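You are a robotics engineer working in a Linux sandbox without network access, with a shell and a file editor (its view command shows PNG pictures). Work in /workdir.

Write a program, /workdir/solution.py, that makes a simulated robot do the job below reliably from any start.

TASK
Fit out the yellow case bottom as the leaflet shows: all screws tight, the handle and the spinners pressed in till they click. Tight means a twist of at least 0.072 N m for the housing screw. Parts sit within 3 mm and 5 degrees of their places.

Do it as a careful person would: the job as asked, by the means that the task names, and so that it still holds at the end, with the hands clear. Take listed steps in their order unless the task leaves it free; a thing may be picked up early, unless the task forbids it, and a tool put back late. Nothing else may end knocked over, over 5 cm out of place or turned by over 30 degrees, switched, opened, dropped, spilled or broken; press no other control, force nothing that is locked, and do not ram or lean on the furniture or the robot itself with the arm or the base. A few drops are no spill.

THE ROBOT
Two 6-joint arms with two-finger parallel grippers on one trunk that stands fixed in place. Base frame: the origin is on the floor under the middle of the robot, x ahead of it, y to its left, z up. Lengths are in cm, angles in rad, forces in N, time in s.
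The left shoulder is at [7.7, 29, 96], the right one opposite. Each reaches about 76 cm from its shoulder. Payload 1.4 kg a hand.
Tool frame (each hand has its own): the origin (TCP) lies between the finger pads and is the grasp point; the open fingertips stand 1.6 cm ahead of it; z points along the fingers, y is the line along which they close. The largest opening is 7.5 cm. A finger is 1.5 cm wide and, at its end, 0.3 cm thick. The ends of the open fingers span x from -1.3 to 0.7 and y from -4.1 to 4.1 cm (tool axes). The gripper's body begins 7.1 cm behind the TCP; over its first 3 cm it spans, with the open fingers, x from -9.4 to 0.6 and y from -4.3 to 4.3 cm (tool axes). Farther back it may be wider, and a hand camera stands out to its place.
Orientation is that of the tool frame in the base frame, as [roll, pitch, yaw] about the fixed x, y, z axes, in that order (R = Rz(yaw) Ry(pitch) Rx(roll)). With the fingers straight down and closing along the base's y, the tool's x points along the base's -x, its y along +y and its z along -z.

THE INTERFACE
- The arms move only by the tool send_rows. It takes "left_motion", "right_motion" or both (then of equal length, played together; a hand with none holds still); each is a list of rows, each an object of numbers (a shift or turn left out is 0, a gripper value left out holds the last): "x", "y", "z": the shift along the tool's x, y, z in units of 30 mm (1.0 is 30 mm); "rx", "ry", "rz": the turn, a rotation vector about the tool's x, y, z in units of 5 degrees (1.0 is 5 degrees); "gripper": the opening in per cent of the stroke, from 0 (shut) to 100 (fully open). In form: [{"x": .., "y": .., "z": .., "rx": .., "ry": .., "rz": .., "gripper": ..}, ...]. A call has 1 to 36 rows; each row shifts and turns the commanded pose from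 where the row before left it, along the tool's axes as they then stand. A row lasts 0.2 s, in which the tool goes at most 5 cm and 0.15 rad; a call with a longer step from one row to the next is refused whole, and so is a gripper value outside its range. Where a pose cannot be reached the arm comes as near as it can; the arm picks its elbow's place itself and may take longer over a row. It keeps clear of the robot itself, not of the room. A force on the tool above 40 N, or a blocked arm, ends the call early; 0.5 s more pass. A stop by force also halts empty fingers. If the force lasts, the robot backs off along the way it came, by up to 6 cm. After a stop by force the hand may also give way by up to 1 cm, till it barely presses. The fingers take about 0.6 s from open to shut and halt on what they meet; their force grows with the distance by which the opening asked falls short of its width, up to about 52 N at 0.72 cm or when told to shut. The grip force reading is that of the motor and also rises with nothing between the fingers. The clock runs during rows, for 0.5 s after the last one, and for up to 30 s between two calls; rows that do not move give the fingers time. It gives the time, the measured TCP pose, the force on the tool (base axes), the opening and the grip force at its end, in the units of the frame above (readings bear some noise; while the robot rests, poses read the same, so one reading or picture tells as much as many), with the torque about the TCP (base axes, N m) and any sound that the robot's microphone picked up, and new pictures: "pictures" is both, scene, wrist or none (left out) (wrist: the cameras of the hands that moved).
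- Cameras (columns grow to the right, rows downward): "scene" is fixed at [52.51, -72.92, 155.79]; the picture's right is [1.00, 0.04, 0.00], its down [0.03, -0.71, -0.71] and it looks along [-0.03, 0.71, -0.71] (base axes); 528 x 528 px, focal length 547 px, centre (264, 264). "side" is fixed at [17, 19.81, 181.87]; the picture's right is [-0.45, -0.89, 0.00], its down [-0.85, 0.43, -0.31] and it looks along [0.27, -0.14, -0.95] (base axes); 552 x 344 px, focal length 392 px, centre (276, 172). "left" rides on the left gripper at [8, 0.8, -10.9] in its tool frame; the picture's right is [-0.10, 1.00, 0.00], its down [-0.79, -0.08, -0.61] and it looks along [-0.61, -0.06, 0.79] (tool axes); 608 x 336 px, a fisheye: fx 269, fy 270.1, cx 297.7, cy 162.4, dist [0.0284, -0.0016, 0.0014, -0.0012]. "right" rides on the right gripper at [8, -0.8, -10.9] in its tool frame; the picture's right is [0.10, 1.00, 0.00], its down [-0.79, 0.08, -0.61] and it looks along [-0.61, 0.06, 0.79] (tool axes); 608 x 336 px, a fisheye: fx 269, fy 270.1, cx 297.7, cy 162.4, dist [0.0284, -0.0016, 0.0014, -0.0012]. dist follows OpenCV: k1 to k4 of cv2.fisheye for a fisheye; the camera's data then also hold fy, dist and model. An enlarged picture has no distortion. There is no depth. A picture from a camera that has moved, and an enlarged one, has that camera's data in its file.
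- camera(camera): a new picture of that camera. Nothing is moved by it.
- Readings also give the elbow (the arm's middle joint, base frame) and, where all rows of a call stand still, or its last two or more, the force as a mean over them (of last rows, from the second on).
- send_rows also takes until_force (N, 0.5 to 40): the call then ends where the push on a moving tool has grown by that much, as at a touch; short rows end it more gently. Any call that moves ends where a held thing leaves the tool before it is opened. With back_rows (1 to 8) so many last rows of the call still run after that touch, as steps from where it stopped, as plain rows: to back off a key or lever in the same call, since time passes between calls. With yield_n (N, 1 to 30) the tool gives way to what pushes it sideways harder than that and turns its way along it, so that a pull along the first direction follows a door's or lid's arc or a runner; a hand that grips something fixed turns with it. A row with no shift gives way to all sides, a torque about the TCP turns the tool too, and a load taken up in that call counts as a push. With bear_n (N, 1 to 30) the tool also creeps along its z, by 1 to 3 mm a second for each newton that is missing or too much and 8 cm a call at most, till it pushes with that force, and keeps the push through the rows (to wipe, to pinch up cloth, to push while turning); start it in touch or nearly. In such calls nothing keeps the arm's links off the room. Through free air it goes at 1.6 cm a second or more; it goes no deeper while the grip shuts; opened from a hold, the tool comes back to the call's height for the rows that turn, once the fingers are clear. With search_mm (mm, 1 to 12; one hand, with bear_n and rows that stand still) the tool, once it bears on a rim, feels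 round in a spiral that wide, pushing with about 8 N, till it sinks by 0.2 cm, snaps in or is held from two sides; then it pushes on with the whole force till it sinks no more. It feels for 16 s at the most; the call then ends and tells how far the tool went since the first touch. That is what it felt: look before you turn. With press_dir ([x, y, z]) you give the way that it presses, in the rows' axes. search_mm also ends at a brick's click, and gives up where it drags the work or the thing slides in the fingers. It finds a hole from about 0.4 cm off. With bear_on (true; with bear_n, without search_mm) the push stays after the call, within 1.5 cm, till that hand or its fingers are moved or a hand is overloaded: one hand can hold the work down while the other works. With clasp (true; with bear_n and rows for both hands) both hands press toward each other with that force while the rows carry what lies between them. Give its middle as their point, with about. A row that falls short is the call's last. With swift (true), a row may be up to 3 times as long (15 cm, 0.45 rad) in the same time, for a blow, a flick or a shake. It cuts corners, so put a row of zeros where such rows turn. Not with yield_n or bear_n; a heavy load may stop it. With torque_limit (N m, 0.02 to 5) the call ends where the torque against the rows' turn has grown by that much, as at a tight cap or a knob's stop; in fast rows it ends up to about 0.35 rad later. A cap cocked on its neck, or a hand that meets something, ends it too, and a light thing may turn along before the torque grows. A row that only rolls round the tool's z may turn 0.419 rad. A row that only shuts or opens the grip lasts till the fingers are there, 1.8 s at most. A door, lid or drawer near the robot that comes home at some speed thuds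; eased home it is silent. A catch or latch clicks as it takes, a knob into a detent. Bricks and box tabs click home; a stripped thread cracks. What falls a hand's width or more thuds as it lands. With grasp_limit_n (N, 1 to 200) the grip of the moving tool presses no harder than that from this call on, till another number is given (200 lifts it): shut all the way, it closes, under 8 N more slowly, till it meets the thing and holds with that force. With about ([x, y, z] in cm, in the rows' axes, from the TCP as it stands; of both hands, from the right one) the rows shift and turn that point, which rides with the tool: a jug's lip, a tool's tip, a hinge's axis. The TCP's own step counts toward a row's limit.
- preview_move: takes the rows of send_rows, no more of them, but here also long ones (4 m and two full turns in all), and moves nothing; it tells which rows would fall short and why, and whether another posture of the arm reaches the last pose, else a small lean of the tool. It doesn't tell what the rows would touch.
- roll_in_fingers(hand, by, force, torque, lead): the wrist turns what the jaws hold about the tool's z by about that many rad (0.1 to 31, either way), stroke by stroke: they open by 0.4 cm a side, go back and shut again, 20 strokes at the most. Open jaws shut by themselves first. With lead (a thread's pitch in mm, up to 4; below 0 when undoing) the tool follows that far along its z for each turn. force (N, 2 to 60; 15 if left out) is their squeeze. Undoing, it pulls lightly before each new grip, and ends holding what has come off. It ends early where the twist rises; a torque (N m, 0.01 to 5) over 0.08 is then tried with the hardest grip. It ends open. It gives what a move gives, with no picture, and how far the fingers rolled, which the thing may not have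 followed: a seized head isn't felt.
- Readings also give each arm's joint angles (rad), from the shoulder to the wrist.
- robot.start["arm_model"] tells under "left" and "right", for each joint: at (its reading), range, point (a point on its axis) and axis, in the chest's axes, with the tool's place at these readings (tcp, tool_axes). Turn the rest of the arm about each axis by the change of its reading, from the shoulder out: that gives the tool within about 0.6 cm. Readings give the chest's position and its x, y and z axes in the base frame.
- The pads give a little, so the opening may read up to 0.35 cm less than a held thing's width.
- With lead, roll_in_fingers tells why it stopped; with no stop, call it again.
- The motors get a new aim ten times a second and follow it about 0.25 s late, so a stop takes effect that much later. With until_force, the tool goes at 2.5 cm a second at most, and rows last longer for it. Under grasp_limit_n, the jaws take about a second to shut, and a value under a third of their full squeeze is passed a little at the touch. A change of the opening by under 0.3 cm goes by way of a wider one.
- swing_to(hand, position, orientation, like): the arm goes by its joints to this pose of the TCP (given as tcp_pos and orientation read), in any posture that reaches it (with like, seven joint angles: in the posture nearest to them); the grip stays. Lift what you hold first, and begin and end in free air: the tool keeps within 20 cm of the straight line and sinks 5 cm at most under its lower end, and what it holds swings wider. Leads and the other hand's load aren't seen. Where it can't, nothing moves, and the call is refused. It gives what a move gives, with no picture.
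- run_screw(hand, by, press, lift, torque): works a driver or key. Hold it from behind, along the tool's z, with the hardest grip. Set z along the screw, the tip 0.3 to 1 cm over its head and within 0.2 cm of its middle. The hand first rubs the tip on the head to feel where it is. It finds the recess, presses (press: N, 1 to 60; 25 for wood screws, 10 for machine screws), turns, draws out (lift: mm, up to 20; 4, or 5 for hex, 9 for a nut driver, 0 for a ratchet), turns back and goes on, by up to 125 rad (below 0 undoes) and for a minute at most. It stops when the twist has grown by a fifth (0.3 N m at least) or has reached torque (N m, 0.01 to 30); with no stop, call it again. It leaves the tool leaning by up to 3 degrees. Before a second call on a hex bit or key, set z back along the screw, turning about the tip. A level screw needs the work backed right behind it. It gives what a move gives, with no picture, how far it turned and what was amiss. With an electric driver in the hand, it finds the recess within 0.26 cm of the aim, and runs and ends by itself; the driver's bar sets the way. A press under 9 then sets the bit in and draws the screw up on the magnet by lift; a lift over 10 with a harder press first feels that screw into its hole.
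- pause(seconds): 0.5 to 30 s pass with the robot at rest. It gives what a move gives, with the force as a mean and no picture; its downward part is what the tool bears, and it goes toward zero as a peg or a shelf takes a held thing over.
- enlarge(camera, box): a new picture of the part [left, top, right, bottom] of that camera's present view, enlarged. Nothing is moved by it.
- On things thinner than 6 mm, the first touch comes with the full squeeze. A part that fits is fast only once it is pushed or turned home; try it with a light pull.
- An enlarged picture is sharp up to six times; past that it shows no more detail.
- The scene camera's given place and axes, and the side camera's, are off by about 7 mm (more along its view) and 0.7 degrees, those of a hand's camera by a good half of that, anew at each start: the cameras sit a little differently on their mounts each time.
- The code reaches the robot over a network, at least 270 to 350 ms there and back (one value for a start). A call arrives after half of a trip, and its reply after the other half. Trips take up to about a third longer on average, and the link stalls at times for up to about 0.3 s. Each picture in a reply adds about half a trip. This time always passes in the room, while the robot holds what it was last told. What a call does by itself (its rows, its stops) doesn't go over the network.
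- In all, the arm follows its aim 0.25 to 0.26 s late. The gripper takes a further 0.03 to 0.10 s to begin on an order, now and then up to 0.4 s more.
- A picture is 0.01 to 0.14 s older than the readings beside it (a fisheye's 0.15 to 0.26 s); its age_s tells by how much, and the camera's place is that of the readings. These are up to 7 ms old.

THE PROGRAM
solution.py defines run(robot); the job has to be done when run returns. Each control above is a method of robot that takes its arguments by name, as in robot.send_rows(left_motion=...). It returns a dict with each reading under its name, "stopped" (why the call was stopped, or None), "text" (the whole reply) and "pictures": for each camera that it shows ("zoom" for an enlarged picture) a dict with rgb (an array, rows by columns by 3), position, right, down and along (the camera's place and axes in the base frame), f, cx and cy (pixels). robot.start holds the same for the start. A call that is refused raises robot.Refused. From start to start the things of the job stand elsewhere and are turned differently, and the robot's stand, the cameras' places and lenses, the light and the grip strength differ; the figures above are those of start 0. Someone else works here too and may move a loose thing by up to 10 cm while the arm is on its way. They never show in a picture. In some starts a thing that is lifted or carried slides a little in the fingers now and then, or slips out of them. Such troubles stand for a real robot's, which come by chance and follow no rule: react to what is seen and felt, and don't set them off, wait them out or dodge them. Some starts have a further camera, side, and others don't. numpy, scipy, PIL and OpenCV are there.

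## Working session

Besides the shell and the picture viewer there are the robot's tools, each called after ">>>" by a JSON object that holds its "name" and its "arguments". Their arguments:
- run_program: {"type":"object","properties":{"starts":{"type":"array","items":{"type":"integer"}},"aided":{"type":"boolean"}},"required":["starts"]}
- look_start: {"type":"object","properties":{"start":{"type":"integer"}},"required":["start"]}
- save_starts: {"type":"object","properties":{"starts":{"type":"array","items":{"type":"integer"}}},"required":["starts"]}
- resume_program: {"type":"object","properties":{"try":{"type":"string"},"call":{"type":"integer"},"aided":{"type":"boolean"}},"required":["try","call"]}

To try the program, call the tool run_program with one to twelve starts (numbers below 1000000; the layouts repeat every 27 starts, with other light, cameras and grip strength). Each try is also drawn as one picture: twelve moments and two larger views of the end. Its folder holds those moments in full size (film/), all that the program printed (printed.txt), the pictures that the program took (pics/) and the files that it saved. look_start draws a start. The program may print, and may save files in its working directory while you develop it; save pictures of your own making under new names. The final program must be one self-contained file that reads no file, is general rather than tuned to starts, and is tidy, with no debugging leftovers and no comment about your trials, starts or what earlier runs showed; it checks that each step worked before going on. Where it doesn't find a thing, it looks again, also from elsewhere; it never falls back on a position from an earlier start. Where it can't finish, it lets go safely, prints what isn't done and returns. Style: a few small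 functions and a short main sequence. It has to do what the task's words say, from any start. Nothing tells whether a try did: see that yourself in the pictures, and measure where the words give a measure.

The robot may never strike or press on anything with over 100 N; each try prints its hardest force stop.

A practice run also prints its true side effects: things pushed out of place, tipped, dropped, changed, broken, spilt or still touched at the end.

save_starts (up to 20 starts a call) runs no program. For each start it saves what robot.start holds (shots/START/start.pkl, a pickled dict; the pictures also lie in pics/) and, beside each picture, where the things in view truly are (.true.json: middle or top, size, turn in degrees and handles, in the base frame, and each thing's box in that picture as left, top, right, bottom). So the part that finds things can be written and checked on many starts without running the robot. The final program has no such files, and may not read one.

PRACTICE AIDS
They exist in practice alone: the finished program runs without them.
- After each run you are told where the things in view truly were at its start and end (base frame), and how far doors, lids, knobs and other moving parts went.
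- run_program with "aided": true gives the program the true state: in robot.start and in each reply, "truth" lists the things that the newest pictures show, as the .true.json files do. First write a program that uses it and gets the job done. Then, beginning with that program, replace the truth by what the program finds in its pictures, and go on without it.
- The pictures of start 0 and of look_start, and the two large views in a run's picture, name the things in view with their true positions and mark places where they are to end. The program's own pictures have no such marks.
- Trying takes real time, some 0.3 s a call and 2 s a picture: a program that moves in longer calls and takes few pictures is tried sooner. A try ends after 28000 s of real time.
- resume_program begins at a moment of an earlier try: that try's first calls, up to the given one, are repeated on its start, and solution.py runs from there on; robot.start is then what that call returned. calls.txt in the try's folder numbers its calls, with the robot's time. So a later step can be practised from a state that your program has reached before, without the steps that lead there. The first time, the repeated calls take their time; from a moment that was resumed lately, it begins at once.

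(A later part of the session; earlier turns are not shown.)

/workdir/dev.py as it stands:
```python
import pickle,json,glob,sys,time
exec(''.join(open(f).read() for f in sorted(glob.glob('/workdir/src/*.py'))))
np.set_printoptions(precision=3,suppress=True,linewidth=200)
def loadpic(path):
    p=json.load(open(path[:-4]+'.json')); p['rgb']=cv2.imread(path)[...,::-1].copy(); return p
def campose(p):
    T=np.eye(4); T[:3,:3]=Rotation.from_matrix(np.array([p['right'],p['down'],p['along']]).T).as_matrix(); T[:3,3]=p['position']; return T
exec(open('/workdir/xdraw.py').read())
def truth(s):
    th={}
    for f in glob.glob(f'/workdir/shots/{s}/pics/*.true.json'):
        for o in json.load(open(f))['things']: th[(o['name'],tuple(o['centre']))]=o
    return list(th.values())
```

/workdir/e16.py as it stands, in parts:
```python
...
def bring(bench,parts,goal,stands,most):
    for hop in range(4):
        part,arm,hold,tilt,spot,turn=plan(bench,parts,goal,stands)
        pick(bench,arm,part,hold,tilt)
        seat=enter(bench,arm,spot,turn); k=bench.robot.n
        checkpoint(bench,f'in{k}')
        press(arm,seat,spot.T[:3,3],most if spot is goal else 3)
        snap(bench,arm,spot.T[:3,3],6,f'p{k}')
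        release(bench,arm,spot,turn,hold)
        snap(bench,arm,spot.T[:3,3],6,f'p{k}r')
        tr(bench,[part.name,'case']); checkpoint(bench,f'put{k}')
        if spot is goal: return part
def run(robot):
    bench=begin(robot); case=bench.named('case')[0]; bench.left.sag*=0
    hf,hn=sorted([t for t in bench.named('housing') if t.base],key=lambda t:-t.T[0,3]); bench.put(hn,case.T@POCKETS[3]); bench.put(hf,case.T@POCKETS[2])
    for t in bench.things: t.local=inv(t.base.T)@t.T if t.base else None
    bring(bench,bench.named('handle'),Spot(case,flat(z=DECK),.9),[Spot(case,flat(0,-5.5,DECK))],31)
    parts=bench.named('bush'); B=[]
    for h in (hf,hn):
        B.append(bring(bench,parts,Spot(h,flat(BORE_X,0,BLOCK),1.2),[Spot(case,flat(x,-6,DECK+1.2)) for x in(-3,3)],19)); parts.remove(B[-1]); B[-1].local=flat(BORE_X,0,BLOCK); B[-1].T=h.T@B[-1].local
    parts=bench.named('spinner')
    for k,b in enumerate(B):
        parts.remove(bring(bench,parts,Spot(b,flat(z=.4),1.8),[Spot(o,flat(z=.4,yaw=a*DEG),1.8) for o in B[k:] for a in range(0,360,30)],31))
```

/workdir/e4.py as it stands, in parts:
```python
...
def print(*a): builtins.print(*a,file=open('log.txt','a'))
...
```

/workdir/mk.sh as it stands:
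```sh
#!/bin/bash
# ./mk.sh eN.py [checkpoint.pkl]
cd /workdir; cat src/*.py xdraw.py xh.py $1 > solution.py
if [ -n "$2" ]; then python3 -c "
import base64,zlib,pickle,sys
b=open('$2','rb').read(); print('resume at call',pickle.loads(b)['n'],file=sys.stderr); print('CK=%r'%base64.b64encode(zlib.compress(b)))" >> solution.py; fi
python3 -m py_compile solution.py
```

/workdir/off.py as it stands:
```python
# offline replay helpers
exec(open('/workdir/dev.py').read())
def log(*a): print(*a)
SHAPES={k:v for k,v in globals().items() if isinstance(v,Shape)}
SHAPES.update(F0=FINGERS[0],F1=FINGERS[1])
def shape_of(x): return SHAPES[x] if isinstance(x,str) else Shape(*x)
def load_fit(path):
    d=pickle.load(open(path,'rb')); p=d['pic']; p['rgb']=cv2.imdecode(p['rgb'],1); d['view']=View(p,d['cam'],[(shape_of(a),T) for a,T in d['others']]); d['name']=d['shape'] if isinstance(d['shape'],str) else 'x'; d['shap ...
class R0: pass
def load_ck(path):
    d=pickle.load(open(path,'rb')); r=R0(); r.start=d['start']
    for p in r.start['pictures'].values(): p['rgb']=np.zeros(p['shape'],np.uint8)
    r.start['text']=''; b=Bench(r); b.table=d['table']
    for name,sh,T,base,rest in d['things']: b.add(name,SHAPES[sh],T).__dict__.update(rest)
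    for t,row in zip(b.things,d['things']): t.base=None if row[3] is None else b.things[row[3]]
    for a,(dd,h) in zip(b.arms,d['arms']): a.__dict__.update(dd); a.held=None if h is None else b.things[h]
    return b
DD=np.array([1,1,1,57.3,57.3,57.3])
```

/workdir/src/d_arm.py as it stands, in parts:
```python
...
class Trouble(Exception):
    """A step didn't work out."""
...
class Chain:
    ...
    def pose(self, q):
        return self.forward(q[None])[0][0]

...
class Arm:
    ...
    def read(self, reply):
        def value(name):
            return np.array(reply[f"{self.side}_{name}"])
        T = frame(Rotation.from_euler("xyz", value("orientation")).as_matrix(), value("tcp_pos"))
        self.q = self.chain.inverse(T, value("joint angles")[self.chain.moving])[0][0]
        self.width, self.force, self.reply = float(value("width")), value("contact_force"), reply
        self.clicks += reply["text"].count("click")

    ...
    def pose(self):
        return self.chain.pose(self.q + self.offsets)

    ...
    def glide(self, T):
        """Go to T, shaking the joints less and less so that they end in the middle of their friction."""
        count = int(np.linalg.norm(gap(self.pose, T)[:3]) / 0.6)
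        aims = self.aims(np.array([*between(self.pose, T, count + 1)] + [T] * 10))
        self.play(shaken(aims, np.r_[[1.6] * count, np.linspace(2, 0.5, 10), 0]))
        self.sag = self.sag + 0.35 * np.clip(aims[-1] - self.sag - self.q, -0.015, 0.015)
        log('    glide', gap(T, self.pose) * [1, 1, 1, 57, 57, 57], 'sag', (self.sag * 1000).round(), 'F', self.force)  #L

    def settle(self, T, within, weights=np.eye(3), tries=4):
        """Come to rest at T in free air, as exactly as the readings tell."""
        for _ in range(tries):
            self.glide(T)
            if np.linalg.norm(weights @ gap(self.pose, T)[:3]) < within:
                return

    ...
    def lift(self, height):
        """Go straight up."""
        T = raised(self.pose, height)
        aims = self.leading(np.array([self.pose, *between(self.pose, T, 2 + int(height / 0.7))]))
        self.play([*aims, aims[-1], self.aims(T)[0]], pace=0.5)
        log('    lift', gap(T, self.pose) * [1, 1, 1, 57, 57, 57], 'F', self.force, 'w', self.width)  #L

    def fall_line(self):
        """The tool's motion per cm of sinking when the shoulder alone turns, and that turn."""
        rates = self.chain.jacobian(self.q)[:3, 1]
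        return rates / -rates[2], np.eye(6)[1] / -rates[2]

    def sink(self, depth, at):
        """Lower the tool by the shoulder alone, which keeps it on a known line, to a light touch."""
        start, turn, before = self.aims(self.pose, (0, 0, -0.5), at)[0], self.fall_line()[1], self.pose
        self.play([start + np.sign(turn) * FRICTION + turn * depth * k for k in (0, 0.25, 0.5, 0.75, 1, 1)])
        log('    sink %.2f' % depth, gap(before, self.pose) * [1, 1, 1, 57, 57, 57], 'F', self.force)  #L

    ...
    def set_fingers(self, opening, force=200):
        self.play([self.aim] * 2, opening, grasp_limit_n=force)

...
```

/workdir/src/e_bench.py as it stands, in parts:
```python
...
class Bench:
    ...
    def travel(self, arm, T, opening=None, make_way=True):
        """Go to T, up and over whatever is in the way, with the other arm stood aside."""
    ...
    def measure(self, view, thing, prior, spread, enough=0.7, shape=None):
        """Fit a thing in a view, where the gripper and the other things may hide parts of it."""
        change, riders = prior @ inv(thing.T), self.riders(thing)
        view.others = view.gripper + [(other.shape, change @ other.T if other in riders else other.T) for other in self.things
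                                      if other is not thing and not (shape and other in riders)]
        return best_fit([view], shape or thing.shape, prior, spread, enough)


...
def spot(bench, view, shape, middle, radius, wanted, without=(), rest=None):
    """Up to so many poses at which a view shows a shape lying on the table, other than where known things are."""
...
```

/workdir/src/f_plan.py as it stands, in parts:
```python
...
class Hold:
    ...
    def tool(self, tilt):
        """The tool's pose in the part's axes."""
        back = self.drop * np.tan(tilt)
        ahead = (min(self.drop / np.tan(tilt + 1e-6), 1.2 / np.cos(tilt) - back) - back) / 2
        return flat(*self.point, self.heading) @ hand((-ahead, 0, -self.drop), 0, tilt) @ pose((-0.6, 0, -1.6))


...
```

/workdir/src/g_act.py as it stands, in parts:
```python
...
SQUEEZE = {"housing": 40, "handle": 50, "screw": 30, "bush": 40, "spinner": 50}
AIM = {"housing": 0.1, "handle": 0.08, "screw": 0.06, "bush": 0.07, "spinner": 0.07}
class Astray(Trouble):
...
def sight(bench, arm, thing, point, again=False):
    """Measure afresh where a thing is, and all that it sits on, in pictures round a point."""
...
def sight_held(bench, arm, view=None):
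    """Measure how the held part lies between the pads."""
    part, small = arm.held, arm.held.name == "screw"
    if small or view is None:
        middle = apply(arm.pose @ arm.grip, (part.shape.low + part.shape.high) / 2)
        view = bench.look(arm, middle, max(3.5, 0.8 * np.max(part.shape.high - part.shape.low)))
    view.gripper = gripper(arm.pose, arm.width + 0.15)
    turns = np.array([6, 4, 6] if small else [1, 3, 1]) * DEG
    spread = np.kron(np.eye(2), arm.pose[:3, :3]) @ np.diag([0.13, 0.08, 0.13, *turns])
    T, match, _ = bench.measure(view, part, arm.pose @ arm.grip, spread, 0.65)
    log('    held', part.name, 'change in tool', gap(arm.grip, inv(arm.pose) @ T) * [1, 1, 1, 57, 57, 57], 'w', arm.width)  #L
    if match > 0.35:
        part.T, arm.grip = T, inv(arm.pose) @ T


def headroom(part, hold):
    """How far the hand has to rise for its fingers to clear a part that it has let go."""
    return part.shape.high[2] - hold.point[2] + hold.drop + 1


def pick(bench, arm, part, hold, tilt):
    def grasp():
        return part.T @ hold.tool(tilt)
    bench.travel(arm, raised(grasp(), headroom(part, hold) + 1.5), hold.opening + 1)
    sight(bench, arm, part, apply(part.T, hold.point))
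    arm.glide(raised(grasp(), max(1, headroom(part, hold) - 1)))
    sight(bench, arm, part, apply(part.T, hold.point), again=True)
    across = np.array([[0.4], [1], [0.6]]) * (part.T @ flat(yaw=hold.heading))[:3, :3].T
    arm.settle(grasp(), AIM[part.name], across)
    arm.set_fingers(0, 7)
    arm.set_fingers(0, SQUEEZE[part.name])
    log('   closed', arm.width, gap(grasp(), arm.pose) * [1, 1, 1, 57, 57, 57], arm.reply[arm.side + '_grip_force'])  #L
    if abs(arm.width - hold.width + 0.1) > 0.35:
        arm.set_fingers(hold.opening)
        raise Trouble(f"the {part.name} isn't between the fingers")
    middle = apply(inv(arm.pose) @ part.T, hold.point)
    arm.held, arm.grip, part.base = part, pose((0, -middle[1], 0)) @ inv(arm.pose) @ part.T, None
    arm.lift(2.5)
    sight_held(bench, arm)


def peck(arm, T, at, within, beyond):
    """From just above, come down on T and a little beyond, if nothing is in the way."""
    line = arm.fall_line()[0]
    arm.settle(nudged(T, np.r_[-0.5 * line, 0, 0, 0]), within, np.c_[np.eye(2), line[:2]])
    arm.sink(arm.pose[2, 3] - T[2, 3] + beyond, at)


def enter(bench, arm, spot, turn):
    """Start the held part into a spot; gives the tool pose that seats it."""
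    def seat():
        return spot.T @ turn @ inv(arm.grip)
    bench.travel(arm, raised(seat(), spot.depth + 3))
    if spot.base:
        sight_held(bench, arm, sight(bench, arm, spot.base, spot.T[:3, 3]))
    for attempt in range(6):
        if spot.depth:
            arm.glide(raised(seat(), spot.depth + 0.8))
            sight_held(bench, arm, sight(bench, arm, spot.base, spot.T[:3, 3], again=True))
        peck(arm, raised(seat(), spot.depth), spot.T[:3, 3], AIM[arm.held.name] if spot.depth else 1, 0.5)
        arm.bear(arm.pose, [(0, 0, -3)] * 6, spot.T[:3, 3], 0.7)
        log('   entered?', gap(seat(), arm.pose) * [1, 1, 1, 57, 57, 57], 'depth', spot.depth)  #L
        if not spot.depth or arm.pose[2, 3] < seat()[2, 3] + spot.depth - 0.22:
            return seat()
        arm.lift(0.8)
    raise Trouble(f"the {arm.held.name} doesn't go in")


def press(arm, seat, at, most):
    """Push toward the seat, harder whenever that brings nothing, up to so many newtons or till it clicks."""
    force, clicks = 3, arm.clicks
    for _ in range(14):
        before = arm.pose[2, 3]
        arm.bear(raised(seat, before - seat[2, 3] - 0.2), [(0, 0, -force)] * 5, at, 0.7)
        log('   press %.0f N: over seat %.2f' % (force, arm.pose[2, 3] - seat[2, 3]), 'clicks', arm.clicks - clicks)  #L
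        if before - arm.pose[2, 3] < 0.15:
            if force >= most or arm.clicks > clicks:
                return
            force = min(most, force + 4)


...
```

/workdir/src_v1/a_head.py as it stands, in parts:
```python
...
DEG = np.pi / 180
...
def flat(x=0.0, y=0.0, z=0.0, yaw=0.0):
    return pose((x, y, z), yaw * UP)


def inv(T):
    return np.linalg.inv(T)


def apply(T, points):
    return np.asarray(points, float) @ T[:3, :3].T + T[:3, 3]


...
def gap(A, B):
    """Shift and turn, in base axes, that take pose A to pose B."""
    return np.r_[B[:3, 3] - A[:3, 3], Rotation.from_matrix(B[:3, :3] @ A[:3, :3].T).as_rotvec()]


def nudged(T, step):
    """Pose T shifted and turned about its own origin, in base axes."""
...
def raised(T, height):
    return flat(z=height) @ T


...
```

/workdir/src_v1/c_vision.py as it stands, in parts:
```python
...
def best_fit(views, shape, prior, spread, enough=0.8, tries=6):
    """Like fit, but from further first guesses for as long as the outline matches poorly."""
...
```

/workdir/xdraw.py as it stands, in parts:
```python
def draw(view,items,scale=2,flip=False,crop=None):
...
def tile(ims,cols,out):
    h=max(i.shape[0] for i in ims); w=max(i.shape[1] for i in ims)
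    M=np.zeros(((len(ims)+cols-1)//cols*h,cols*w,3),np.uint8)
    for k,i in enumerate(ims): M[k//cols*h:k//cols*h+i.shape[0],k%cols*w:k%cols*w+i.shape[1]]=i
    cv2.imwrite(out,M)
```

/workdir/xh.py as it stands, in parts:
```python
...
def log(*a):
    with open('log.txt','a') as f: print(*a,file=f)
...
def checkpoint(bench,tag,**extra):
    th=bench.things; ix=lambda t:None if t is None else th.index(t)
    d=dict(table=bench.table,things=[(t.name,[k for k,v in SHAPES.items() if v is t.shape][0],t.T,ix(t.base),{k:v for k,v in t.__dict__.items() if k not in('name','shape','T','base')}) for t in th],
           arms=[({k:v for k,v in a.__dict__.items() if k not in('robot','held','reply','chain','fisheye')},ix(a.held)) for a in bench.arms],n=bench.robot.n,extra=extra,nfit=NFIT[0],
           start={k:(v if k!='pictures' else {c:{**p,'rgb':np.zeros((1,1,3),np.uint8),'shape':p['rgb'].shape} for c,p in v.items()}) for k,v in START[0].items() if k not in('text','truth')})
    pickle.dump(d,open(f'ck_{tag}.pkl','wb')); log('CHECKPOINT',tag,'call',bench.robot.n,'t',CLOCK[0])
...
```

>>> {"name": "resume_program", "arguments": {"try": "013_start13", "call": 109, "aided": true}}

```text
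start 13: the program crashed; ended at 371 s after 53 calls; force stops 0; side effects: cb handle is still touched; picture: runs/024_start13/film.png
truly, at the start (base frame, cm): case bottom middle [55.7, 1.4, 76.6], turned -92.0 degrees; swivel bush middle [46.6, -19.5, 75.2], turned -88.0 degrees; swivel bush middle [46.7, -23.5, 75.2], turned -88.0 degrees; wheel housing middle [54.9, 27.5, 75.1], turned -84.0 degrees; wheel housing middle [49.3, 38.5, 75.1], turned 126.0 degrees; swivel bush middle [46.8, -27.5, 75.2], turned -88.0 degrees; wheel housing middle [67.1, 28.6, 75.1], turned -89.0 degrees; swivel bush middle [46.9, -31.5, 75.2], turned -88.0 degrees; wheel housing middle [68.3, 37.8, 75.1], turned 92.0 degrees; housing screw middle [38.4, -20.9, 75.2], turned -97.0 degrees; twin spinner middle [56.6, -21.9, 78.3], turned -112.0 degrees; housing screw middle [37.9, -24.9, 75.2], turned -97.0 degrees; twin spinner middle [53.3, -30.3, 78.3], turned -112.0 degrees; housing screw middle [37.5, -28.8, 75.2], turned -97.0 degrees; twin spinner middle [65.0, -25.3, 78.3], turned -112.0 degrees; housing screw middle [37.0, -32.8, 75.2], turned -97.0 degrees
truly, at the end (base frame, cm): case bottom middle [55.7, 2.4, 76.6], turned -93.0 degrees; swivel bush middle [46.6, -19.5, 75.2], turned -88.0 degrees; swivel bush middle [46.7, -23.5, 75.2], turned -88.0 degrees; wheel housing middle [54.9, 27.5, 75.1], turned -84.0 degrees; wheel housing middle [62.5, 14.0, 79.9], turned 87.0 degrees; swivel bush middle [46.8, -27.5, 75.2], turned -88.0 degrees; wheel housing middle [67.1, 28.6, 75.1], turned -89.0 degrees; swivel bush middle [46.9, -31.5, 75.2], turned -88.0 degrees; wheel housing middle [50.1, 14.5, 79.9], turned 87.0 degrees; housing screw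 middle [38.4, -20.9, 75.2], turned -97.0 degrees; twin spinner middle [56.6, -21.9, 78.3], turned -112.0 degrees; housing screw middle [37.9, -24.9, 75.2], turned -97.0 degrees; twin spinner middle [53.3, -30.3, 78.3], turned -112.0 degrees; housing screw middle [37.5, -28.8, 75.2], turned -97.0 degrees; twin spinner middle [65.0, -25.3, 78.3], turned -112.0 degrees; housing screw middle [37.0, -32.8, 75.2], turned -97.0 degrees
Traceback (most recent call last):
  File "solution.py", line 1196, in run
    bring(bench,bench.named('handle'),Spot(case,flat(z=DECK),.9),[Spot(case,flat(0,-5.5,DECK))],31)
    ~~~~~^^^^^^^^^^^^^^^^^^^^^^^^^^^^^^^^^^^^^^^^^^^^^^^^^^^^^^^^^^^^^^^^^^^^^^^^^^^^^^^^^^^^^^^^^^
  File "solution.py", line 1184, in bring
    seat=enter(bench,arm,spot,turn); k=bench.robot.n
  File "solution.py", line 1074, in enter
    raise Trouble(f"the {arm.held.name} doesn't go in")
<run_path>.Trouble: the handle doesn't go in
```

```bash
cd /workdir && cut -c1-170 runs/024_start13/log.txt | head -70; ls runs/024_start13 | head -60
```

```text
plan handle [36.51 30.04 73.82] -> [56.24  2.94 77.97] goal left tilt 36.0 headings -85.21526805425735 -90.23728581702856 cost 2.22
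   fit037 HANDLE t=241 m=0.56 d [-0.11 -0.09 -0.24 -0.18 -0.09  0.35] sd [0.02 0.05 0.04] 0.8s
    glide [-0.24  0.02 -0.03 -0.11  0.37 -0.01] sag [ 1.  0. -1. -2.  0.  1.] F [-0.3  0.1 -0.3]
   fit038 HANDLE t=247 m=0.64 d [-0.04 -0.2   0.12  0.12 -0.02 -0.3 ] sd [0.01 0.04 0.02] 0.9s
    glide [-0.2  -0.01 -0.02 -0.02  0.08  0.04] sag [ 1.  1. -4. -1.  0.  1.] F [-0.4 -0.4 -1.3]
    glide [-0.15 -0.05 -0.01 -0.03  0.12 -0.17] sag [ 1.  2. -5. -2.  0.  2.] F [-0.2 -0.7  0.2]
    glide [-0.01 -0.11 -0.01 -0.15  0.25  0.01] sag [ 0.  1. -4. -3.  1.  1.] F [ 0.2  0.  -0.1]
   closed 2.31 [-0.02 -0.07 -0.   -0.15  0.25  0.12] 48.5
    lift [ 0.25  0.06  0.31  0.15 -0.4   0.03] F [-0.6  0.  -0.5] w 2.31
   fit039 HANDLE t=264 m=0.64 d [-0.04  0.14  0.13  0.37  0.37  0.26] sd [0.02 0.04 0.02] 0.6s
    held handle change in tool [ 0.04 -0.03 -0.19  0.12  0.4  -0.4 ] w 2.31
   fit040 CASE t=272 m=0.72 d [ 0.1  -0.26  0.17 -0.13 -0.18 -0.15] sd [0.02 0.03 0.02] 0.2s
   fit041 HANDLE t=272 m=0.29 d [ 0.05 -0.05 -0.03  1.47  0.03 -0.07] sd [0.03 0.08 0.04] 0.7s
    held handle change in tool [-0.02  0.05  0.05  0.09  1.46  0.04] w 2.29
   TEXT 277.3 ['heard: snap']
    glide [-0.04  0.06 -0.21  0.2   0.3   0.04] sag [ 0. -4.  1. -7.  0.  1.] F [-1.4  1.6 -2.5]
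   fit042 CASE t=277 m=0.69 d [-0.03  0.18  0.03 -0.07 -0.06  0.11] sd [0.03 0.03 0.02] 0.2s
   fit043 HANDLE t=277 m=0.30 d [-0.04  0.03 -0.06 -3.01 -0.18 -0.16] sd [0.02 0.06 0.03] 0.7s
    held handle change in tool [ 0.06 -0.04  0.03 -0.06 -2.99  0.25] w 2.29
    glide [-0.03 -0.04 -0.02  0.1  -0.18  0.07] sag [-0.  1. -4. -2. -1.  0.] F [-2.7  0.3 -3. ]
    sink 0.98 [-0.03 -0.06 -0.13 -0.17  0.14 -0.05] F [-5.9  3.   4.3]
    bear (0, 0, -3) [0.06 0.09 0.08 0.11 0.09 0.04] F [0.5 0.6 3.8] w 2.29
   entered? [ 0.11 -0.06  1.33  0.04  0.05  0.06] depth 0.9
    lift [ 0.16 -0.03 -0.65  0.    0.   -0.12] F [ 0.1 -1.4 -0.6] w 2.29
    glide [-0.03 -0.09 -0.27 -0.13 -0.08 -0.12] sag [-1.  3. -9.  3. -0.  1.] F [-0.8  0.6 -2.1]
   MOVED since reading 0.15 0.194
   fit044 CASE t=291 m=0.68 d [ 0.09  0.13 -0.02 -0.02 -0.04  0.16] sd [0.01 0.03 0.02] 0.2s
   fit045 HANDLE t=291 m=0.32 d [-0.    0.03 -0.06 -2.08 -0.25 -0.12] sd [0.02 0.05 0.03] 0.7s
    held handle change in tool [ 0.06 -0.    0.03 -0.15 -2.07  0.25] w 2.29
    glide [ 0.01 -0.03  0.   -0.23 -0.14  0.08] sag [ -1.   8. -15.   8.   1.  -0.] F [-2.9  1.  -1.6]
    sink 1.00 [-0.01 -0.03 -0.11  0.    0.09 -0.07] F [ 1.7 -0.3  6.3]
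    bear (0, 0, -3) [-0.03  0.06 -0.   -0.06  0.   -0.  ] F [-2.  -0.2  4.1] w 2.29
   entered? [ 0.08 -0.04  1.29 -0.28 -0.05  0.01] depth 0.9
    lift [ 0.05 -0.15 -0.58  0.06  0.14 -0.22] F [ 3.3 -1.2  0.5] w 2.29
    glide [ 0.   -0.12 -0.22  0.01  0.1  -0.5 ] sag [-1.  2. -9.  3.  1.  3.] F [ 4.1 -0.8  0.1]
   MOVED since reading 0.12 0.214
   fit046 CASE t=305 m=0.68 d [ 0.05  0.1   0.01  0.04  0.02 -0.39] sd [0.03 0.03 0.02] 0.2s
   fit047 HANDLE t=305 m=0.32 d [ 0.02  0.07 -0.11 -0.84  0.7   0.06] sd [0.02 0.06 0.04] 0.6s
    held handle change in tool [ 0.12  0.02  0.05  0.51 -0.85 -0.46] w 2.29
    glide [-0.08  0.04  0.04 -0.03  0.17  0.04] sag [ -1.   4. -13.   4.   2.   3.] F [0.  0.1 0.3]
    glide [ 0.05  0.05  0.07 -0.03  0.08  0.22] sag [-1.  3. -9.  1.  2.  1.] F [ 2.3 -1.4  0.1]
    sink 1.07 [-0.   -0.01 -0.19  0.    0.31 -0.02] F [-3.7  1.1  3.7]
    bear (0, 0, -3) [ 0.1  -0.    0.11  0.06 -0.09  0.01] F [-1.  -0.4  4. ] w 2.29
   entered? [ 0.25 -0.02  1.39  0.03  0.3   0.22] depth 0.9
    lift [-0.03 -0.07 -0.69 -0.06 -0.    0.  ] F [-0.1  0.1 -0.9] w 2.29
    glide [-0.09  0.02 -0.3   0.04  0.27 -0.32] sag [-0. -1. -6. -1.  3.  4.] F [-0.4  0.2  1. ]
   fit048 CASE t=322 m=0.70 d [-0.01  0.14  0.   -0.02 -0.04 -0.36] sd [0.03 0.03 0.02] 0.3s
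   fit049 HANDLE t=322 m=0.34 d [ 0.03  0.05 -0.1  -0.95  0.48  0.05] sd [0.02 0.05 0.03] 0.8s
    held handle change in tool [ 0.1   0.03  0.05  0.34 -0.95 -0.32] w 2.29
    glide [-0.04 -0.01  0.04  0.05  0.22  0.11] sag [-1. -4. -1. -6.  3.  3.] F [ 1.7 -0.8  1.3]
    sink 1.04 [-0.04  0.04 -0.16  0.06  0.23 -0.  ] F [-0.4 -0.1  5. ]
    bear (0, 0, -3) [ 0.06  0.02  0.07  0.06 -0.09  0.07] F [ 0.3 -1.6  3.9] w 2.29
   entered? [ 0.09 -0.    1.35  0.17  0.35  0.18] depth 0.9
    lift [ 0.05 -0.09 -0.61 -0.11 -0.09 -0.04] F [ 1.  -1.9 -1.8] w 2.29
    glide [ 0.01 -0.04 -0.2   0.11  0.31 -0.08] sag [ -1.  -9.   5. -11.   3.   3.] F [ 1.6 -0.2  1. ]
   fit050 CASE t=336 m=0.67 d [ 0.06  0.13  0.03  0.01 -0.02 -0.07] sd [0.03 0.03 0.02] 0.3s
   fit051 HANDLE t=336 m=0.35 d [ 0.03  0.05 -0.11 -1.15  0.53  0.04] sd [0.02 0.06 0.03] 1.1s
    held handle change in tool [ 0.1   0.03  0.06  0.38 -1.15 -0.33] w 2.29
    glide [-0.19  0.01 -0.01  0.05  0.29  0.09] sag [-1. -4. -1. -6.  3.  2.] F [-1.2  0.6 -1.4]
    glide [-0.15  0.21  0.02  0.57  0.56 -0.01] sag [ -1.  -9.   5. -11.   1.   3.] F [-0.1 -0.1  0.8]
    glide [-0.16  0.12  0.06  0.45  0.46  0.29] sag [ -1. -10.   9. -17.  -1.   1.] F [ 1.1 -0.2 -0.4]
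    glide [-0.17  0.24 -0.01  0.57  0.56  0.16] sag [ -0. -13.  14. -22.  -3.   1.] F [-2.3  0.4 -1.3]
    sink 0.99 [ 0.04  0.01 -0.1   0.    0.09  0.05] F [-0.4  0.1  6.7]
    bear (0, 0, -3) [-0.    0.02  0.05  0.11 -0.05  0.03] F [ 0.2 -0.7  2.4] w 2.29
   entered? [-0.01  0.23  1.34  0.68  0.6   0.24] depth 0.9
    lift [ 0.2   0.02 -0.52 -0.17 -0.27  0.04] F [ 1.3 -1.4 -2.1] w 2.29
    glide [-0.06  0.2  -0.31  0.51  0.65  0.27] sag [  0. -19.  19. -27.  -4.   0.] F [-3.4  1.7 -2.8]
   fit052 CASE t=360 m=0.70 d [ 0.02  0.34  0.   -0.05  0.01  0.11] sd [0.03 0.03 0.02] 0.2s
   fit053 HANDLE t=360 m=0.33 d [ 0.03  0.05 -0.17 -0.86  0.26 -0.03] sd [0.02 0.05 0.04] 0.9s
    held handle change in tool [ 0.15  0.03  0.11  0.22 -0.86 -0.12] w 2.29
calls.txt
film
film.png
fit037.jpg
fit037.pkl
fit038.jpg
fit038.pkl
fit039.jpg
fit039.pkl
fit040.jpg
fit040.pkl
fit041.jpg
fit041.pkl
fit042.jpg
fit042.pkl
fit043.jpg
fit043.pkl
fit044.jpg
fit044.pkl
fit045.jpg
fit045.pkl
fit046.jpg
fit046.pkl
fit047.jpg
fit047.pkl
fit048.jpg
fit048.pkl
fit049.jpg
fit049.pkl
fit050.jpg
fit050.pkl
fit051.jpg
fit051.pkl
fit052.jpg
fit052.pkl
fit053.jpg
fit053.pkl
log.txt
pics
printed.txt
solution.py
```

```bash
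cd /workdir && R=runs/024_start13; python3 mont.py m 3 0.6 $R/fit037.jpg $R/fit038.jpg $R/fit039.jpg $R/fit040.jpg $R/fit041.jpg $R/fit043.jpg; cat mont.py; python3 -c "
import json
for s in (13,0):
  for o in json.load(open(f'shots/{s}/pics/000_scene.true.json')) if True else []:
    if 'handle' in str(o): print(o)
" 2>&1 | head; ls shots/13/pics
```

```text
import cv2, numpy as np, sys
# usage: mont.py out cols scale files...
out=sys.argv[1]; cols=int(sys.argv[2]); sc=float(sys.argv[3]); fs=sys.argv[4:]
ims=[cv2.imread(f) for f in fs]
ims=[cv2.resize(i,None,fx=sc,fy=sc,interpolation=cv2.INTER_CUBIC if sc>1 else cv2.INTER_AREA) for i in ims]
h=max(i.shape[0] for i in ims); w=max(i.shape[1] for i in ims)
rows=(len(ims)+cols-1)//cols
M=np.zeros((rows*h,cols*w,3),np.uint8)
for k,i in enumerate(ims):
    cv2.putText(i,'/'.join(fs[k].split('/')[-3:])[-40:],(3,12),cv2.FONT_HERSHEY_SIMPLEX,0.4,(0,255,255),1)
    M[k//cols*h:k//cols*h+i.shape[0],k%cols*w:k%cols*w+i.shape[1]]=i
cv2.imwrite(out,M)
000_left.json
000_left.png
000_left.true.json
000_right.json
000_right.png
000_right.true.json
000_scene.json
000_scene.png
000_scene.true.json
000_side.json
000_side.png
000_side.true.jsonTraceback (most recent call last):
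  File "/workdir/mont.py", line 12, in <module>
    cv2.imwrite(out,M)
    ~~~~~~~~~~~^^^^^^^
cv2.error: OpenCV(4.12.0) /io/opencv/modules/imgcodecs/src/loadsave.cpp:1051: error: (-2:Unspecified error) could not find a writer for the specified extension in function 'imwrite_'
```

View /workdir/pics/m.png

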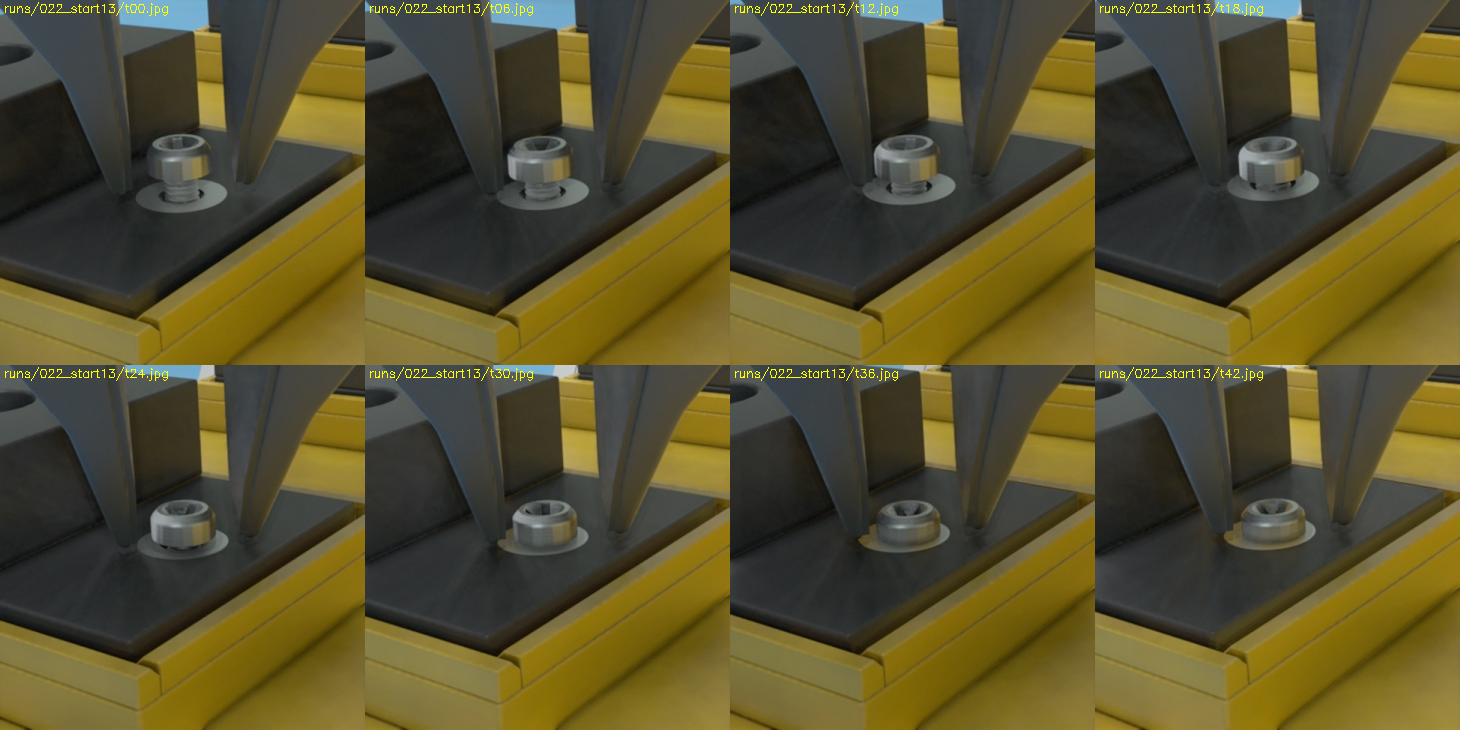

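```bash
cd /workdir && R=runs/024_start13; python3 mont.py pics/m.png 3 0.6 $R/fit037.jpg $R/fit038.jpg $R/fit039.jpg $R/fit040.jpg $R/fit041.jpg $R/fit043.jpg
```

```text
(no output)
```

View /workdir/pics/m.png

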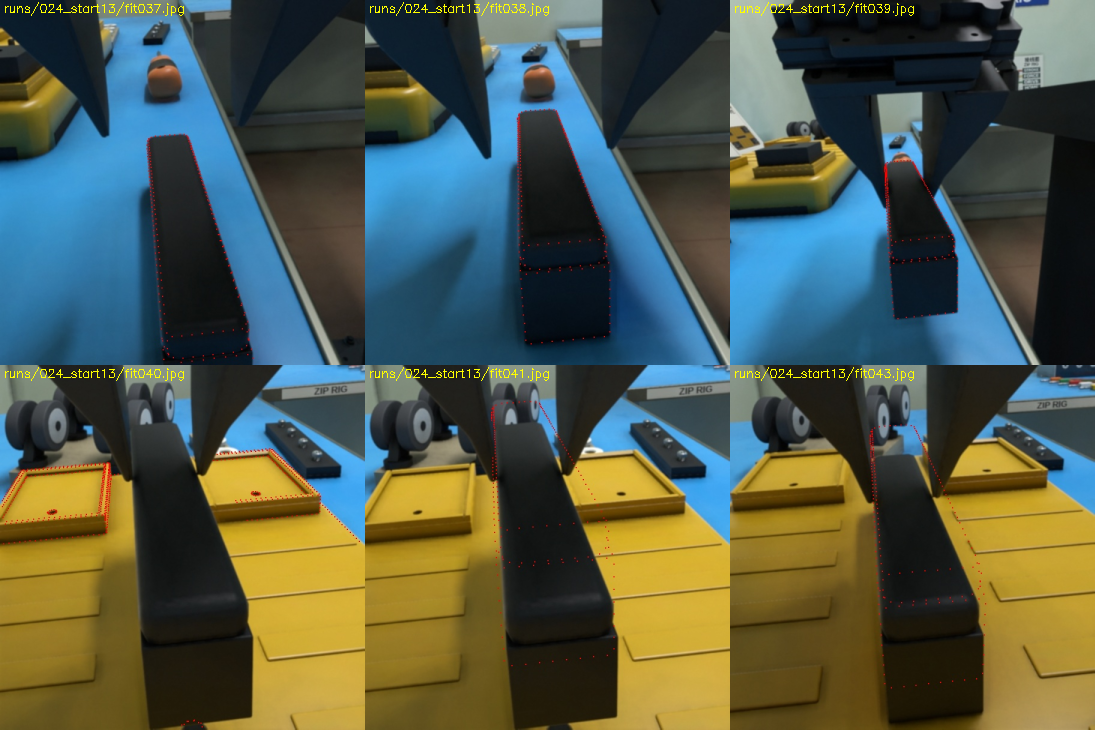

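```bash
cd /workdir && cat > t27.py <<'EOF'
exec(open('off.py').read())
ims=[]
for n in (39,41,43,53):
    d=load_fit(f'runs/024_start13/fit{n:03d}.pkl'); v=d['view']
    R=d['spread'][:3,:3]/np.linalg.norm(d['spread'][:3,:3],axis=0)
    for s,a in ((.13,3),(.6,8),(1,12)):
        sp=np.kron(np.eye(2),R)@np.diag([s,.08,s,DEG,a*DEG,DEG]); t=time.time()
        T,m,c=best_fit([v],d['shape'],d['prior'],sp,.65)
        print(n,s,'m %.2f'%m,gap(d['prior'],T)*DD,'T',T[:3,3],Rotation.from_matrix(T[:3,:3]).as_euler('xyz')*57.3,'%.1f'%(time.time()-t))
    ims.append(draw(v,[(d['shape'],T)],.6,True))
tile(ims,4,'pics/m.png')
EOF
python3 t27.py; sed -n 108,126p runs/024_start13/calls.txt | cut -c1-200
```

```text
39 0.13 m 0.65 [-0.034  0.143  0.13   0.339  0.326  0.343] T [36.652 29.996 76.611] [  0.226   0.412 -84.798] 0.2
39 0.6 m 0.69 [-0.019  0.171  0.146  0.386  0.237  0.462] T [36.666 30.025 76.627] [  0.32    0.452 -84.678] 0.2
39 1 m 0.69 [-0.019  0.172  0.146  0.391  0.231  0.463] T [36.666 30.026 76.627] [  0.326   0.456 -84.677] 0.1
41 0.13 m 0.29 [-0.011 -0.015 -0.171 -0.934 -0.548 -0.101] T [56.291  2.997 82.495] [  1.121  -1.667 -90.39 ] 0.7
41 0.6 m 0.74 [-0.003 -0.076 -1.408 -2.524  0.191 -0.113] T [56.298  2.935 81.258] [  0.39   -3.261 -90.384] 0.6
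41 1 m 0.74 [-0.004 -0.078 -1.409 -2.529  0.2   -0.115] T [56.297  2.933 81.257] [  0.382  -3.266 -90.386] 0.9
43 0.13 m 0.29 [-0.     0.094 -0.052 -1.685  0.655  0.07 ] T [56.293  2.871 79.406] [ -0.771  -1.618 -90.274] 0.8
43 0.6 m 0.66 [ 0.034  0.241 -1.221 -0.275  0.343  0.06 ] T [56.327  3.018 78.237] [ -0.467  -0.206 -90.293] 0.1
43 1 m 0.65 [-0.039  0.002 -1.438 -0.334  0.117  0.019] T [56.254  2.778 78.02 ] [ -0.24   -0.264 -90.334] 0.1
53 0.13 m 0.31 [ 0.031  0.046 -0.09   1.039  0.244  0.007] T [56.495  3.662 79.339] [ -0.589   1.347 -90.68 ] 0.7
53 0.6 m 0.68 [ 0.015  0.02  -1.4   -0.344 -0.561 -0.246] T [56.479  3.636 78.03 ] [  0.233  -0.025 -90.928] 0.1
53 1 m 0.68 [ 0.015  0.017 -1.402 -0.349 -0.558 -0.244] T [56.478  3.633 78.028] [  0.23   -0.03  -90.927] 0.1
108 240.0 s send_rows
109 235.7 s enlarge
110 241.1 s send_rows
111 241.4 s enlarge
112 246.7 s send_rows
113 247.0 s enlarge
114 251.7 s send_rows
115 254.7 s send_rows
116 257.8 s send_rows
117 260.8 s send_rows
118 262.0 s send_rows
119 264.4 s send_rows
120 264.7 s enlarge
121 271.6 s send_rows
122 272.0 s enlarge
123 277.3 s send_rows
124 277.6 s enlarge
125 281.8 s send_rows
126 283.8 s send_rows
```

```bash
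cd /workdir && python3 - <<'EOF'
p='src/d_arm.py'; s=open(p).read()
s=s.replace('''self.clicks += reply["text"].count("click")''','''self.clicks += sum(line.count("snap") + line.count("click") for line in reply["text"].splitlines() if line.startswith("heard"))''')
open(p,'w').write(s)
p='src/g_act.py'; s=open(p).read()
old=s[s.index('    turns = np.array([6, 4, 6]'):s.index('def headroom')]
new='''    turns, axes, T = np.array([6, 4, 6] if small else [1, 3, 1]) * DEG, np.kron(np.eye(2), arm.pose[:3, :3]), arm.pose @ arm.grip
    found = bench.measure(view, part, T, axes @ np.diag([0.13, 0.08, 0.13, *turns]), 0.6)
    if found[1] < 0.58:
        slid = min(0.7, part.shape.high[2] / 4)
        found = max(found, bench.measure(view, part, raised(T, -slid), axes @ np.diag([slid, 0.08, slid, *turns * (1, 3, 1)]), 0.62),
                    key=lambda result: result[1])
    log('    held', part.name, 'change', gap(T, found[0]) * [1, 1, 1, 57, 57, 57], 'w', arm.width)  #L
    if found[1] > 0.35:
        part.T, arm.grip = found[0], inv(arm.pose) @ found[0]


'''
s=s.replace(old,new)
open(p,'w').write(s)
p='e16.py'; s=open(p).read()
s=s.replace("        pick(bench,arm,part,hold,tilt)\n","        checkpoint(bench,f'plan{bench.robot.n}'); pick(bench,arm,part,hold,tilt)\n")
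open(p,'w').write(s)
EOF
./mk.sh e16.py runs/013_start13/ck_housing3.pkl
```

```text
resume at call 109
```

>>> {"name": "resume_program", "arguments": {"try": "013_start13", "call": 109, "aided": true}}

```text
start 13: the program crashed; ended at 304 s after 28 calls; force stops 0; side effects: cb handle is still touched; picture: runs/025_start13/film.png
truly, at the start (base frame, cm): case bottom middle [55.7, 1.4, 76.6], turned -92.0 degrees; swivel bush middle [46.6, -19.5, 75.2], turned -88.0 degrees; swivel bush middle [46.7, -23.5, 75.2], turned -88.0 degrees; wheel housing middle [54.9, 27.5, 75.1], turned -84.0 degrees; wheel housing middle [49.3, 38.5, 75.1], turned 126.0 degrees; swivel bush middle [46.8, -27.5, 75.2], turned -88.0 degrees; wheel housing middle [67.1, 28.6, 75.1], turned -89.0 degrees; swivel bush middle [46.9, -31.5, 75.2], turned -88.0 degrees; wheel housing middle [68.3, 37.8, 75.1], turned 92.0 degrees; housing screw middle [38.4, -20.9, 75.2], turned -97.0 degrees; twin spinner middle [56.6, -21.9, 78.3], turned -112.0 degrees; housing screw middle [37.9, -24.9, 75.2], turned -97.0 degrees; twin spinner middle [53.3, -30.3, 78.3], turned -112.0 degrees; housing screw middle [37.5, -28.8, 75.2], turned -97.0 degrees; twin spinner middle [65.0, -25.3, 78.3], turned -112.0 degrees; housing screw middle [37.0, -32.8, 75.2], turned -97.0 degrees
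truly, at the end (base frame, cm): case bottom middle [55.5, 1.6, 76.6], turned -92.0 degrees; swivel bush middle [46.6, -19.5, 75.2], turned -88.0 degrees; swivel bush middle [46.7, -23.5, 75.2], turned -88.0 degrees; wheel housing middle [54.9, 27.5, 75.1], turned -84.0 degrees; wheel housing middle [62.1, 13.2, 79.9], turned 88.0 degrees; swivel bush middle [46.8, -27.5, 75.2], turned -88.0 degrees; wheel housing middle [67.1, 28.6, 75.1], turned -89.0 degrees; swivel bush middle [46.9, -31.5, 75.2], turned -88.0 degrees; wheel housing middle [49.7, 13.6, 79.9], turned 88.0 degrees; housing screw middle [38.4, -20.9, 75.2], turned -97.0 degrees; twin spinner middle [56.6, -21.9, 78.3], turned -112.0 degrees; housing screw middle [37.9, -24.9, 75.2], turned -97.0 degrees; twin spinner middle [53.3, -30.3, 78.3], turned -112.0 degrees; housing screw middle [37.5, -28.8, 75.2], turned -97.0 degrees; twin spinner middle [65.0, -25.3, 78.3], turned -112.0 degrees; housing screw middle [37.0, -32.8, 75.2], turned -97.0 degrees
Traceback (most recent call last):
  File "solution.py", line 1199, in run
    bring(bench,bench.named('handle'),Spot(case,flat(z=DECK),.9),[Spot(case,flat(0,-5.5,DECK))],31)
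    ~~~~~^^^^^^^^^^^^^^^^^^^^^^^^^^^^^^^^^^^^^^^^^^^^^^^^^^^^^^^^^^^^^^^^^^^^^^^^^^^^^^^^^^^^^^^^^^
  File "solution.py", line 1189, in bring
    press(arm,seat,spot.T[:3,3],most if spot is goal else 3)
    ~~~~~^^^^^^^^^^^^^^^^^^^^^^^^^^^^^^^^^^^^^^^^^^^^^^^^^^^
  File "solution.py", line 1085, in press
    arm.bear(raised(seat, before - seat[2, 3] - 0.2), [(0, 0, -force)] * 5, at, 0.7)
    ~~~~~~~~^^^^^^^^^^^^^^^^^^^^^^^^^^^^^^^^^^^^^^^^^^^^^^^^^^^^^^^^^^^^^^^^^^^^^^^^
  File "solution.py", line 619, in bear
    self.play(shaken(aims, level * np.minimum(1, np.arange(len(aims))[::-1] / 3)), **options)
    ~~~~~~~~~^^^^^^^^^^^^^^^^^^^^^^^^^^^^^^^^^^^^^^^^^^^^^^^^^^^^^^^^^^^^^^^^^^^^^^^^^^^^^^^^
  File "solution.py", line 574, in play
    raise Trouble(self.reply["stopped"])
<run_path>.Trouble: stopped in row 5 (left hand): the arm was blocked; the commanded pose is now the measured one
```

```bash
cd /workdir && cut -c1-170 runs/025_start13/log.txt | tail -n +9
```

```text
   closed 2.3 [-0.01 -0.06 -0.   -0.04  0.27  0.2 ] 47.4
    lift [ 0.27  0.11  0.28  0.18 -0.67  0.01] F [0.2 0.1 0.3] w 2.3
   fit039 HANDLE t=264 m=0.66 d [-0.03  0.08  0.12  0.46  0.35  0.15] sd [0.02 0.04 0.03] 0.1s
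    held handle change [-0.03  0.08  0.12  0.45  0.35  0.15] w 2.3
   fit040 CASE t=271 m=0.72 d [ 0.04 -0.24  0.18 -0.12 -0.21 -0.05] sd [0.01 0.03 0.02] 0.2s
   fit041 HANDLE t=271 m=0.69 d [-0.02  0.03  0.01  0.03  0.03 -0.09] sd [0.01 0.02 0.01] 0.1s
    held handle change [-0.02  0.03  0.01  0.03  0.03 -0.09] w 2.3
    glide [ 0.1   0.13  0.21  0.01 -0.41  0.11] sag [-0.  6. -8. -0. -1.  1.] F [-4.8 -0.4 -0.5]
   MOVED since reading 0.13 0.206
   fit042 CASE t=276 m=0.70 d [-0.09  0.12 -0.03 -0.06 -0.06  0.14] sd [0.01 0.03 0.02] 0.2s
   fit043 HANDLE t=276 m=0.65 d [ 0.03 -0.02  0.01 -0.03 -0.04 -0.02] sd [0.01 0.03 0.01] 0.1s
    held handle change [ 0.03 -0.02  0.01 -0.03 -0.04 -0.02] w 2.3
    glide [-0.24  0.01 -0.58  0.2   0.46  0.09] sag [ -1.   8. -14.   5.  -1.  -1.] F [-3.8  1.7 -1. ]
    glide [-0.14  0.1  -0.57 -0.03  0.65 -0.06] sag [  0.   5. -16.   6.   0.   0.] F [-4.1  1.3 -1.3]
   TEXT 285.7 ['heard: snap']
    sink 0.43 [ 0.1  -0.09 -0.81  0.11  0.18 -0.14] F [ 0.3 -1.2  3.3]
    bear (0, 0, -3) [ 0.01  0.11 -0.05  0.23  0.01 -0.06] F [-5.4  1.2  1. ] w 2.3
   entered? [ 0.06  0.08 -0.03  0.31  0.84 -0.26] depth 0.9
CHECKPOINT in128 call 128 t 287.8
    bear (0, 0, -3) [-0.04 -0.06  0.2  -0.19  0.11 -0.32] F [3.4 0.1 3.4] w 2.3
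   press 3 N: over seat -0.03 clicks 0
    bear (0, 0, -7) [-0.06 -0.01  0.07 -0.02  0.02 -0.25] F [1.1 0.7 7.4] w 2.3
   press 7 N: over seat -0.16 clicks 0
    bear (0, 0, -11) [-0.11  0.1   0.03  0.2   0.2  -0.11] F [-3.5  0.9  9.5] w 2.3
   press 11 N: over seat -0.33 clicks 0
    bear (0, 0, -11) [-0.06  0.09  0.22  0.15  0.02 -0.14] F [-0.6  0.2 11.1] w 2.3
   press 11 N: over seat -0.31 clicks 0
    bear (0, 0, -15) [-0.16  0.07  0.06  0.32  0.29 -0.18] F [-1.4  0.8 13.9] w 2.3
   press 15 N: over seat -0.45 clicks 0
    bear (0, 0, -19) [-0.3   0.08  0.06  0.48  0.61 -0.19] F [-3.7  2.7 19.7] w 2.3
   press 19 N: over seat -0.59 clicks 0
    bear (0, 0, -23) [-0.39  0.21 -0.05  0.71  0.97 -0.07] F [-0.2  0.4 22.6] w 2.3
   press 23 N: over seat -0.84 clicks 0
    bear (0, 0, -23) [-0.43  0.17  0.16  0.59  0.88 -0.12] F [-2.2  1.8 23.6] w 2.3
   press 23 N: over seat -0.88 clicks 0
   STOPPED 304.3 stopped in row 5 (left hand): the arm was blocked; the commanded pose is now the measured one
```

```bash
cd /workdir && python3 - <<'EOF'
p='src/g_act.py'; s=open(p).read()
s=s.replace("    force, clicks = 3, arm.clicks\n","    force = 3\n")
s=s.replace("'clicks', arm.clicks - clicks)","'clicks', arm.clicks)")
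s=s.replace("if force >= most or arm.clicks > clicks:","if force >= most or arm.clicks:")
s=s.replace('''    bench.travel(arm, raised(seat(), spot.depth + 3))
''','''    bench.travel(arm, raised(seat(), spot.depth + 3))
    arm.clicks = 0
''')
old=s[s.index('def pick('):s.index('def enter(')]
new='''def peck(arm, T, at, within, beyond, weights=np.eye(2)):
    """From just above, come down on T and a little beyond, if nothing is in the way."""
    line = arm.fall_line()[0]
    arm.settle(nudged(T, np.r_[-0.6 * line, 0, 0, 0]), within, weights @ np.c_[np.eye(2), line[:2]])
    arm.sink(arm.pose[2, 3] - T[2, 3] + beyond, at)


def pick(bench, arm, part, hold, tilt):
    def grasp():
        return part.T @ hold.tool(tilt)
    bench.travel(arm, raised(grasp(), headroom(part, hold) + 1.5), hold.opening + 1)
    sight(bench, arm, part, apply(part.T, hold.point))
    arm.glide(raised(grasp(), max(1.2, headroom(part, hold) - 1)))
    sight(bench, arm, part, apply(part.T, hold.point), again=True)
    peck(arm, grasp(), part.T[:3, 3], AIM[part.name], -0.1, np.diag([0.4, 1]) @ (part.T @ flat(yaw=hold.heading))[:2, :2].T)
    log('   at part', gap(grasp(), arm.pose) * [1, 1, 1, 57, 57, 57])  #L
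    arm.set_fingers(0, 7)
    arm.set_fingers(0, SQUEEZE[part.name])
    log('   closed', arm.width, gap(grasp(), arm.pose) * [1, 1, 1, 57, 57, 57], arm.reply[arm.side + '_grip_force'])  #L
    if abs(arm.width - hold.width + 0.1) > 0.35:
        arm.set_fingers(hold.opening)
        raise Trouble(f"the {part.name} isn't between the fingers")
    middle = apply(inv(arm.pose) @ part.T, hold.point)
    arm.held, arm.grip, part.base = part, pose((0, -middle[1], 0)) @ inv(arm.pose) @ part.T, None
    arm.lift(2.5)
    sight_held(bench, arm)


'''
s=s.replace(old,new)
open(p,'w').write(s)
p='e16.py'; s=open(p).read()
s=s.replace(",31)",",19)").replace("for x in(-3,3)],19)","for x in(-3,3)],15)")
open(p,'w').write(s)
EOF
./mk.sh e16.py runs/013_start13/ck_housing3.pkl
```

```text
resume at call 109
```

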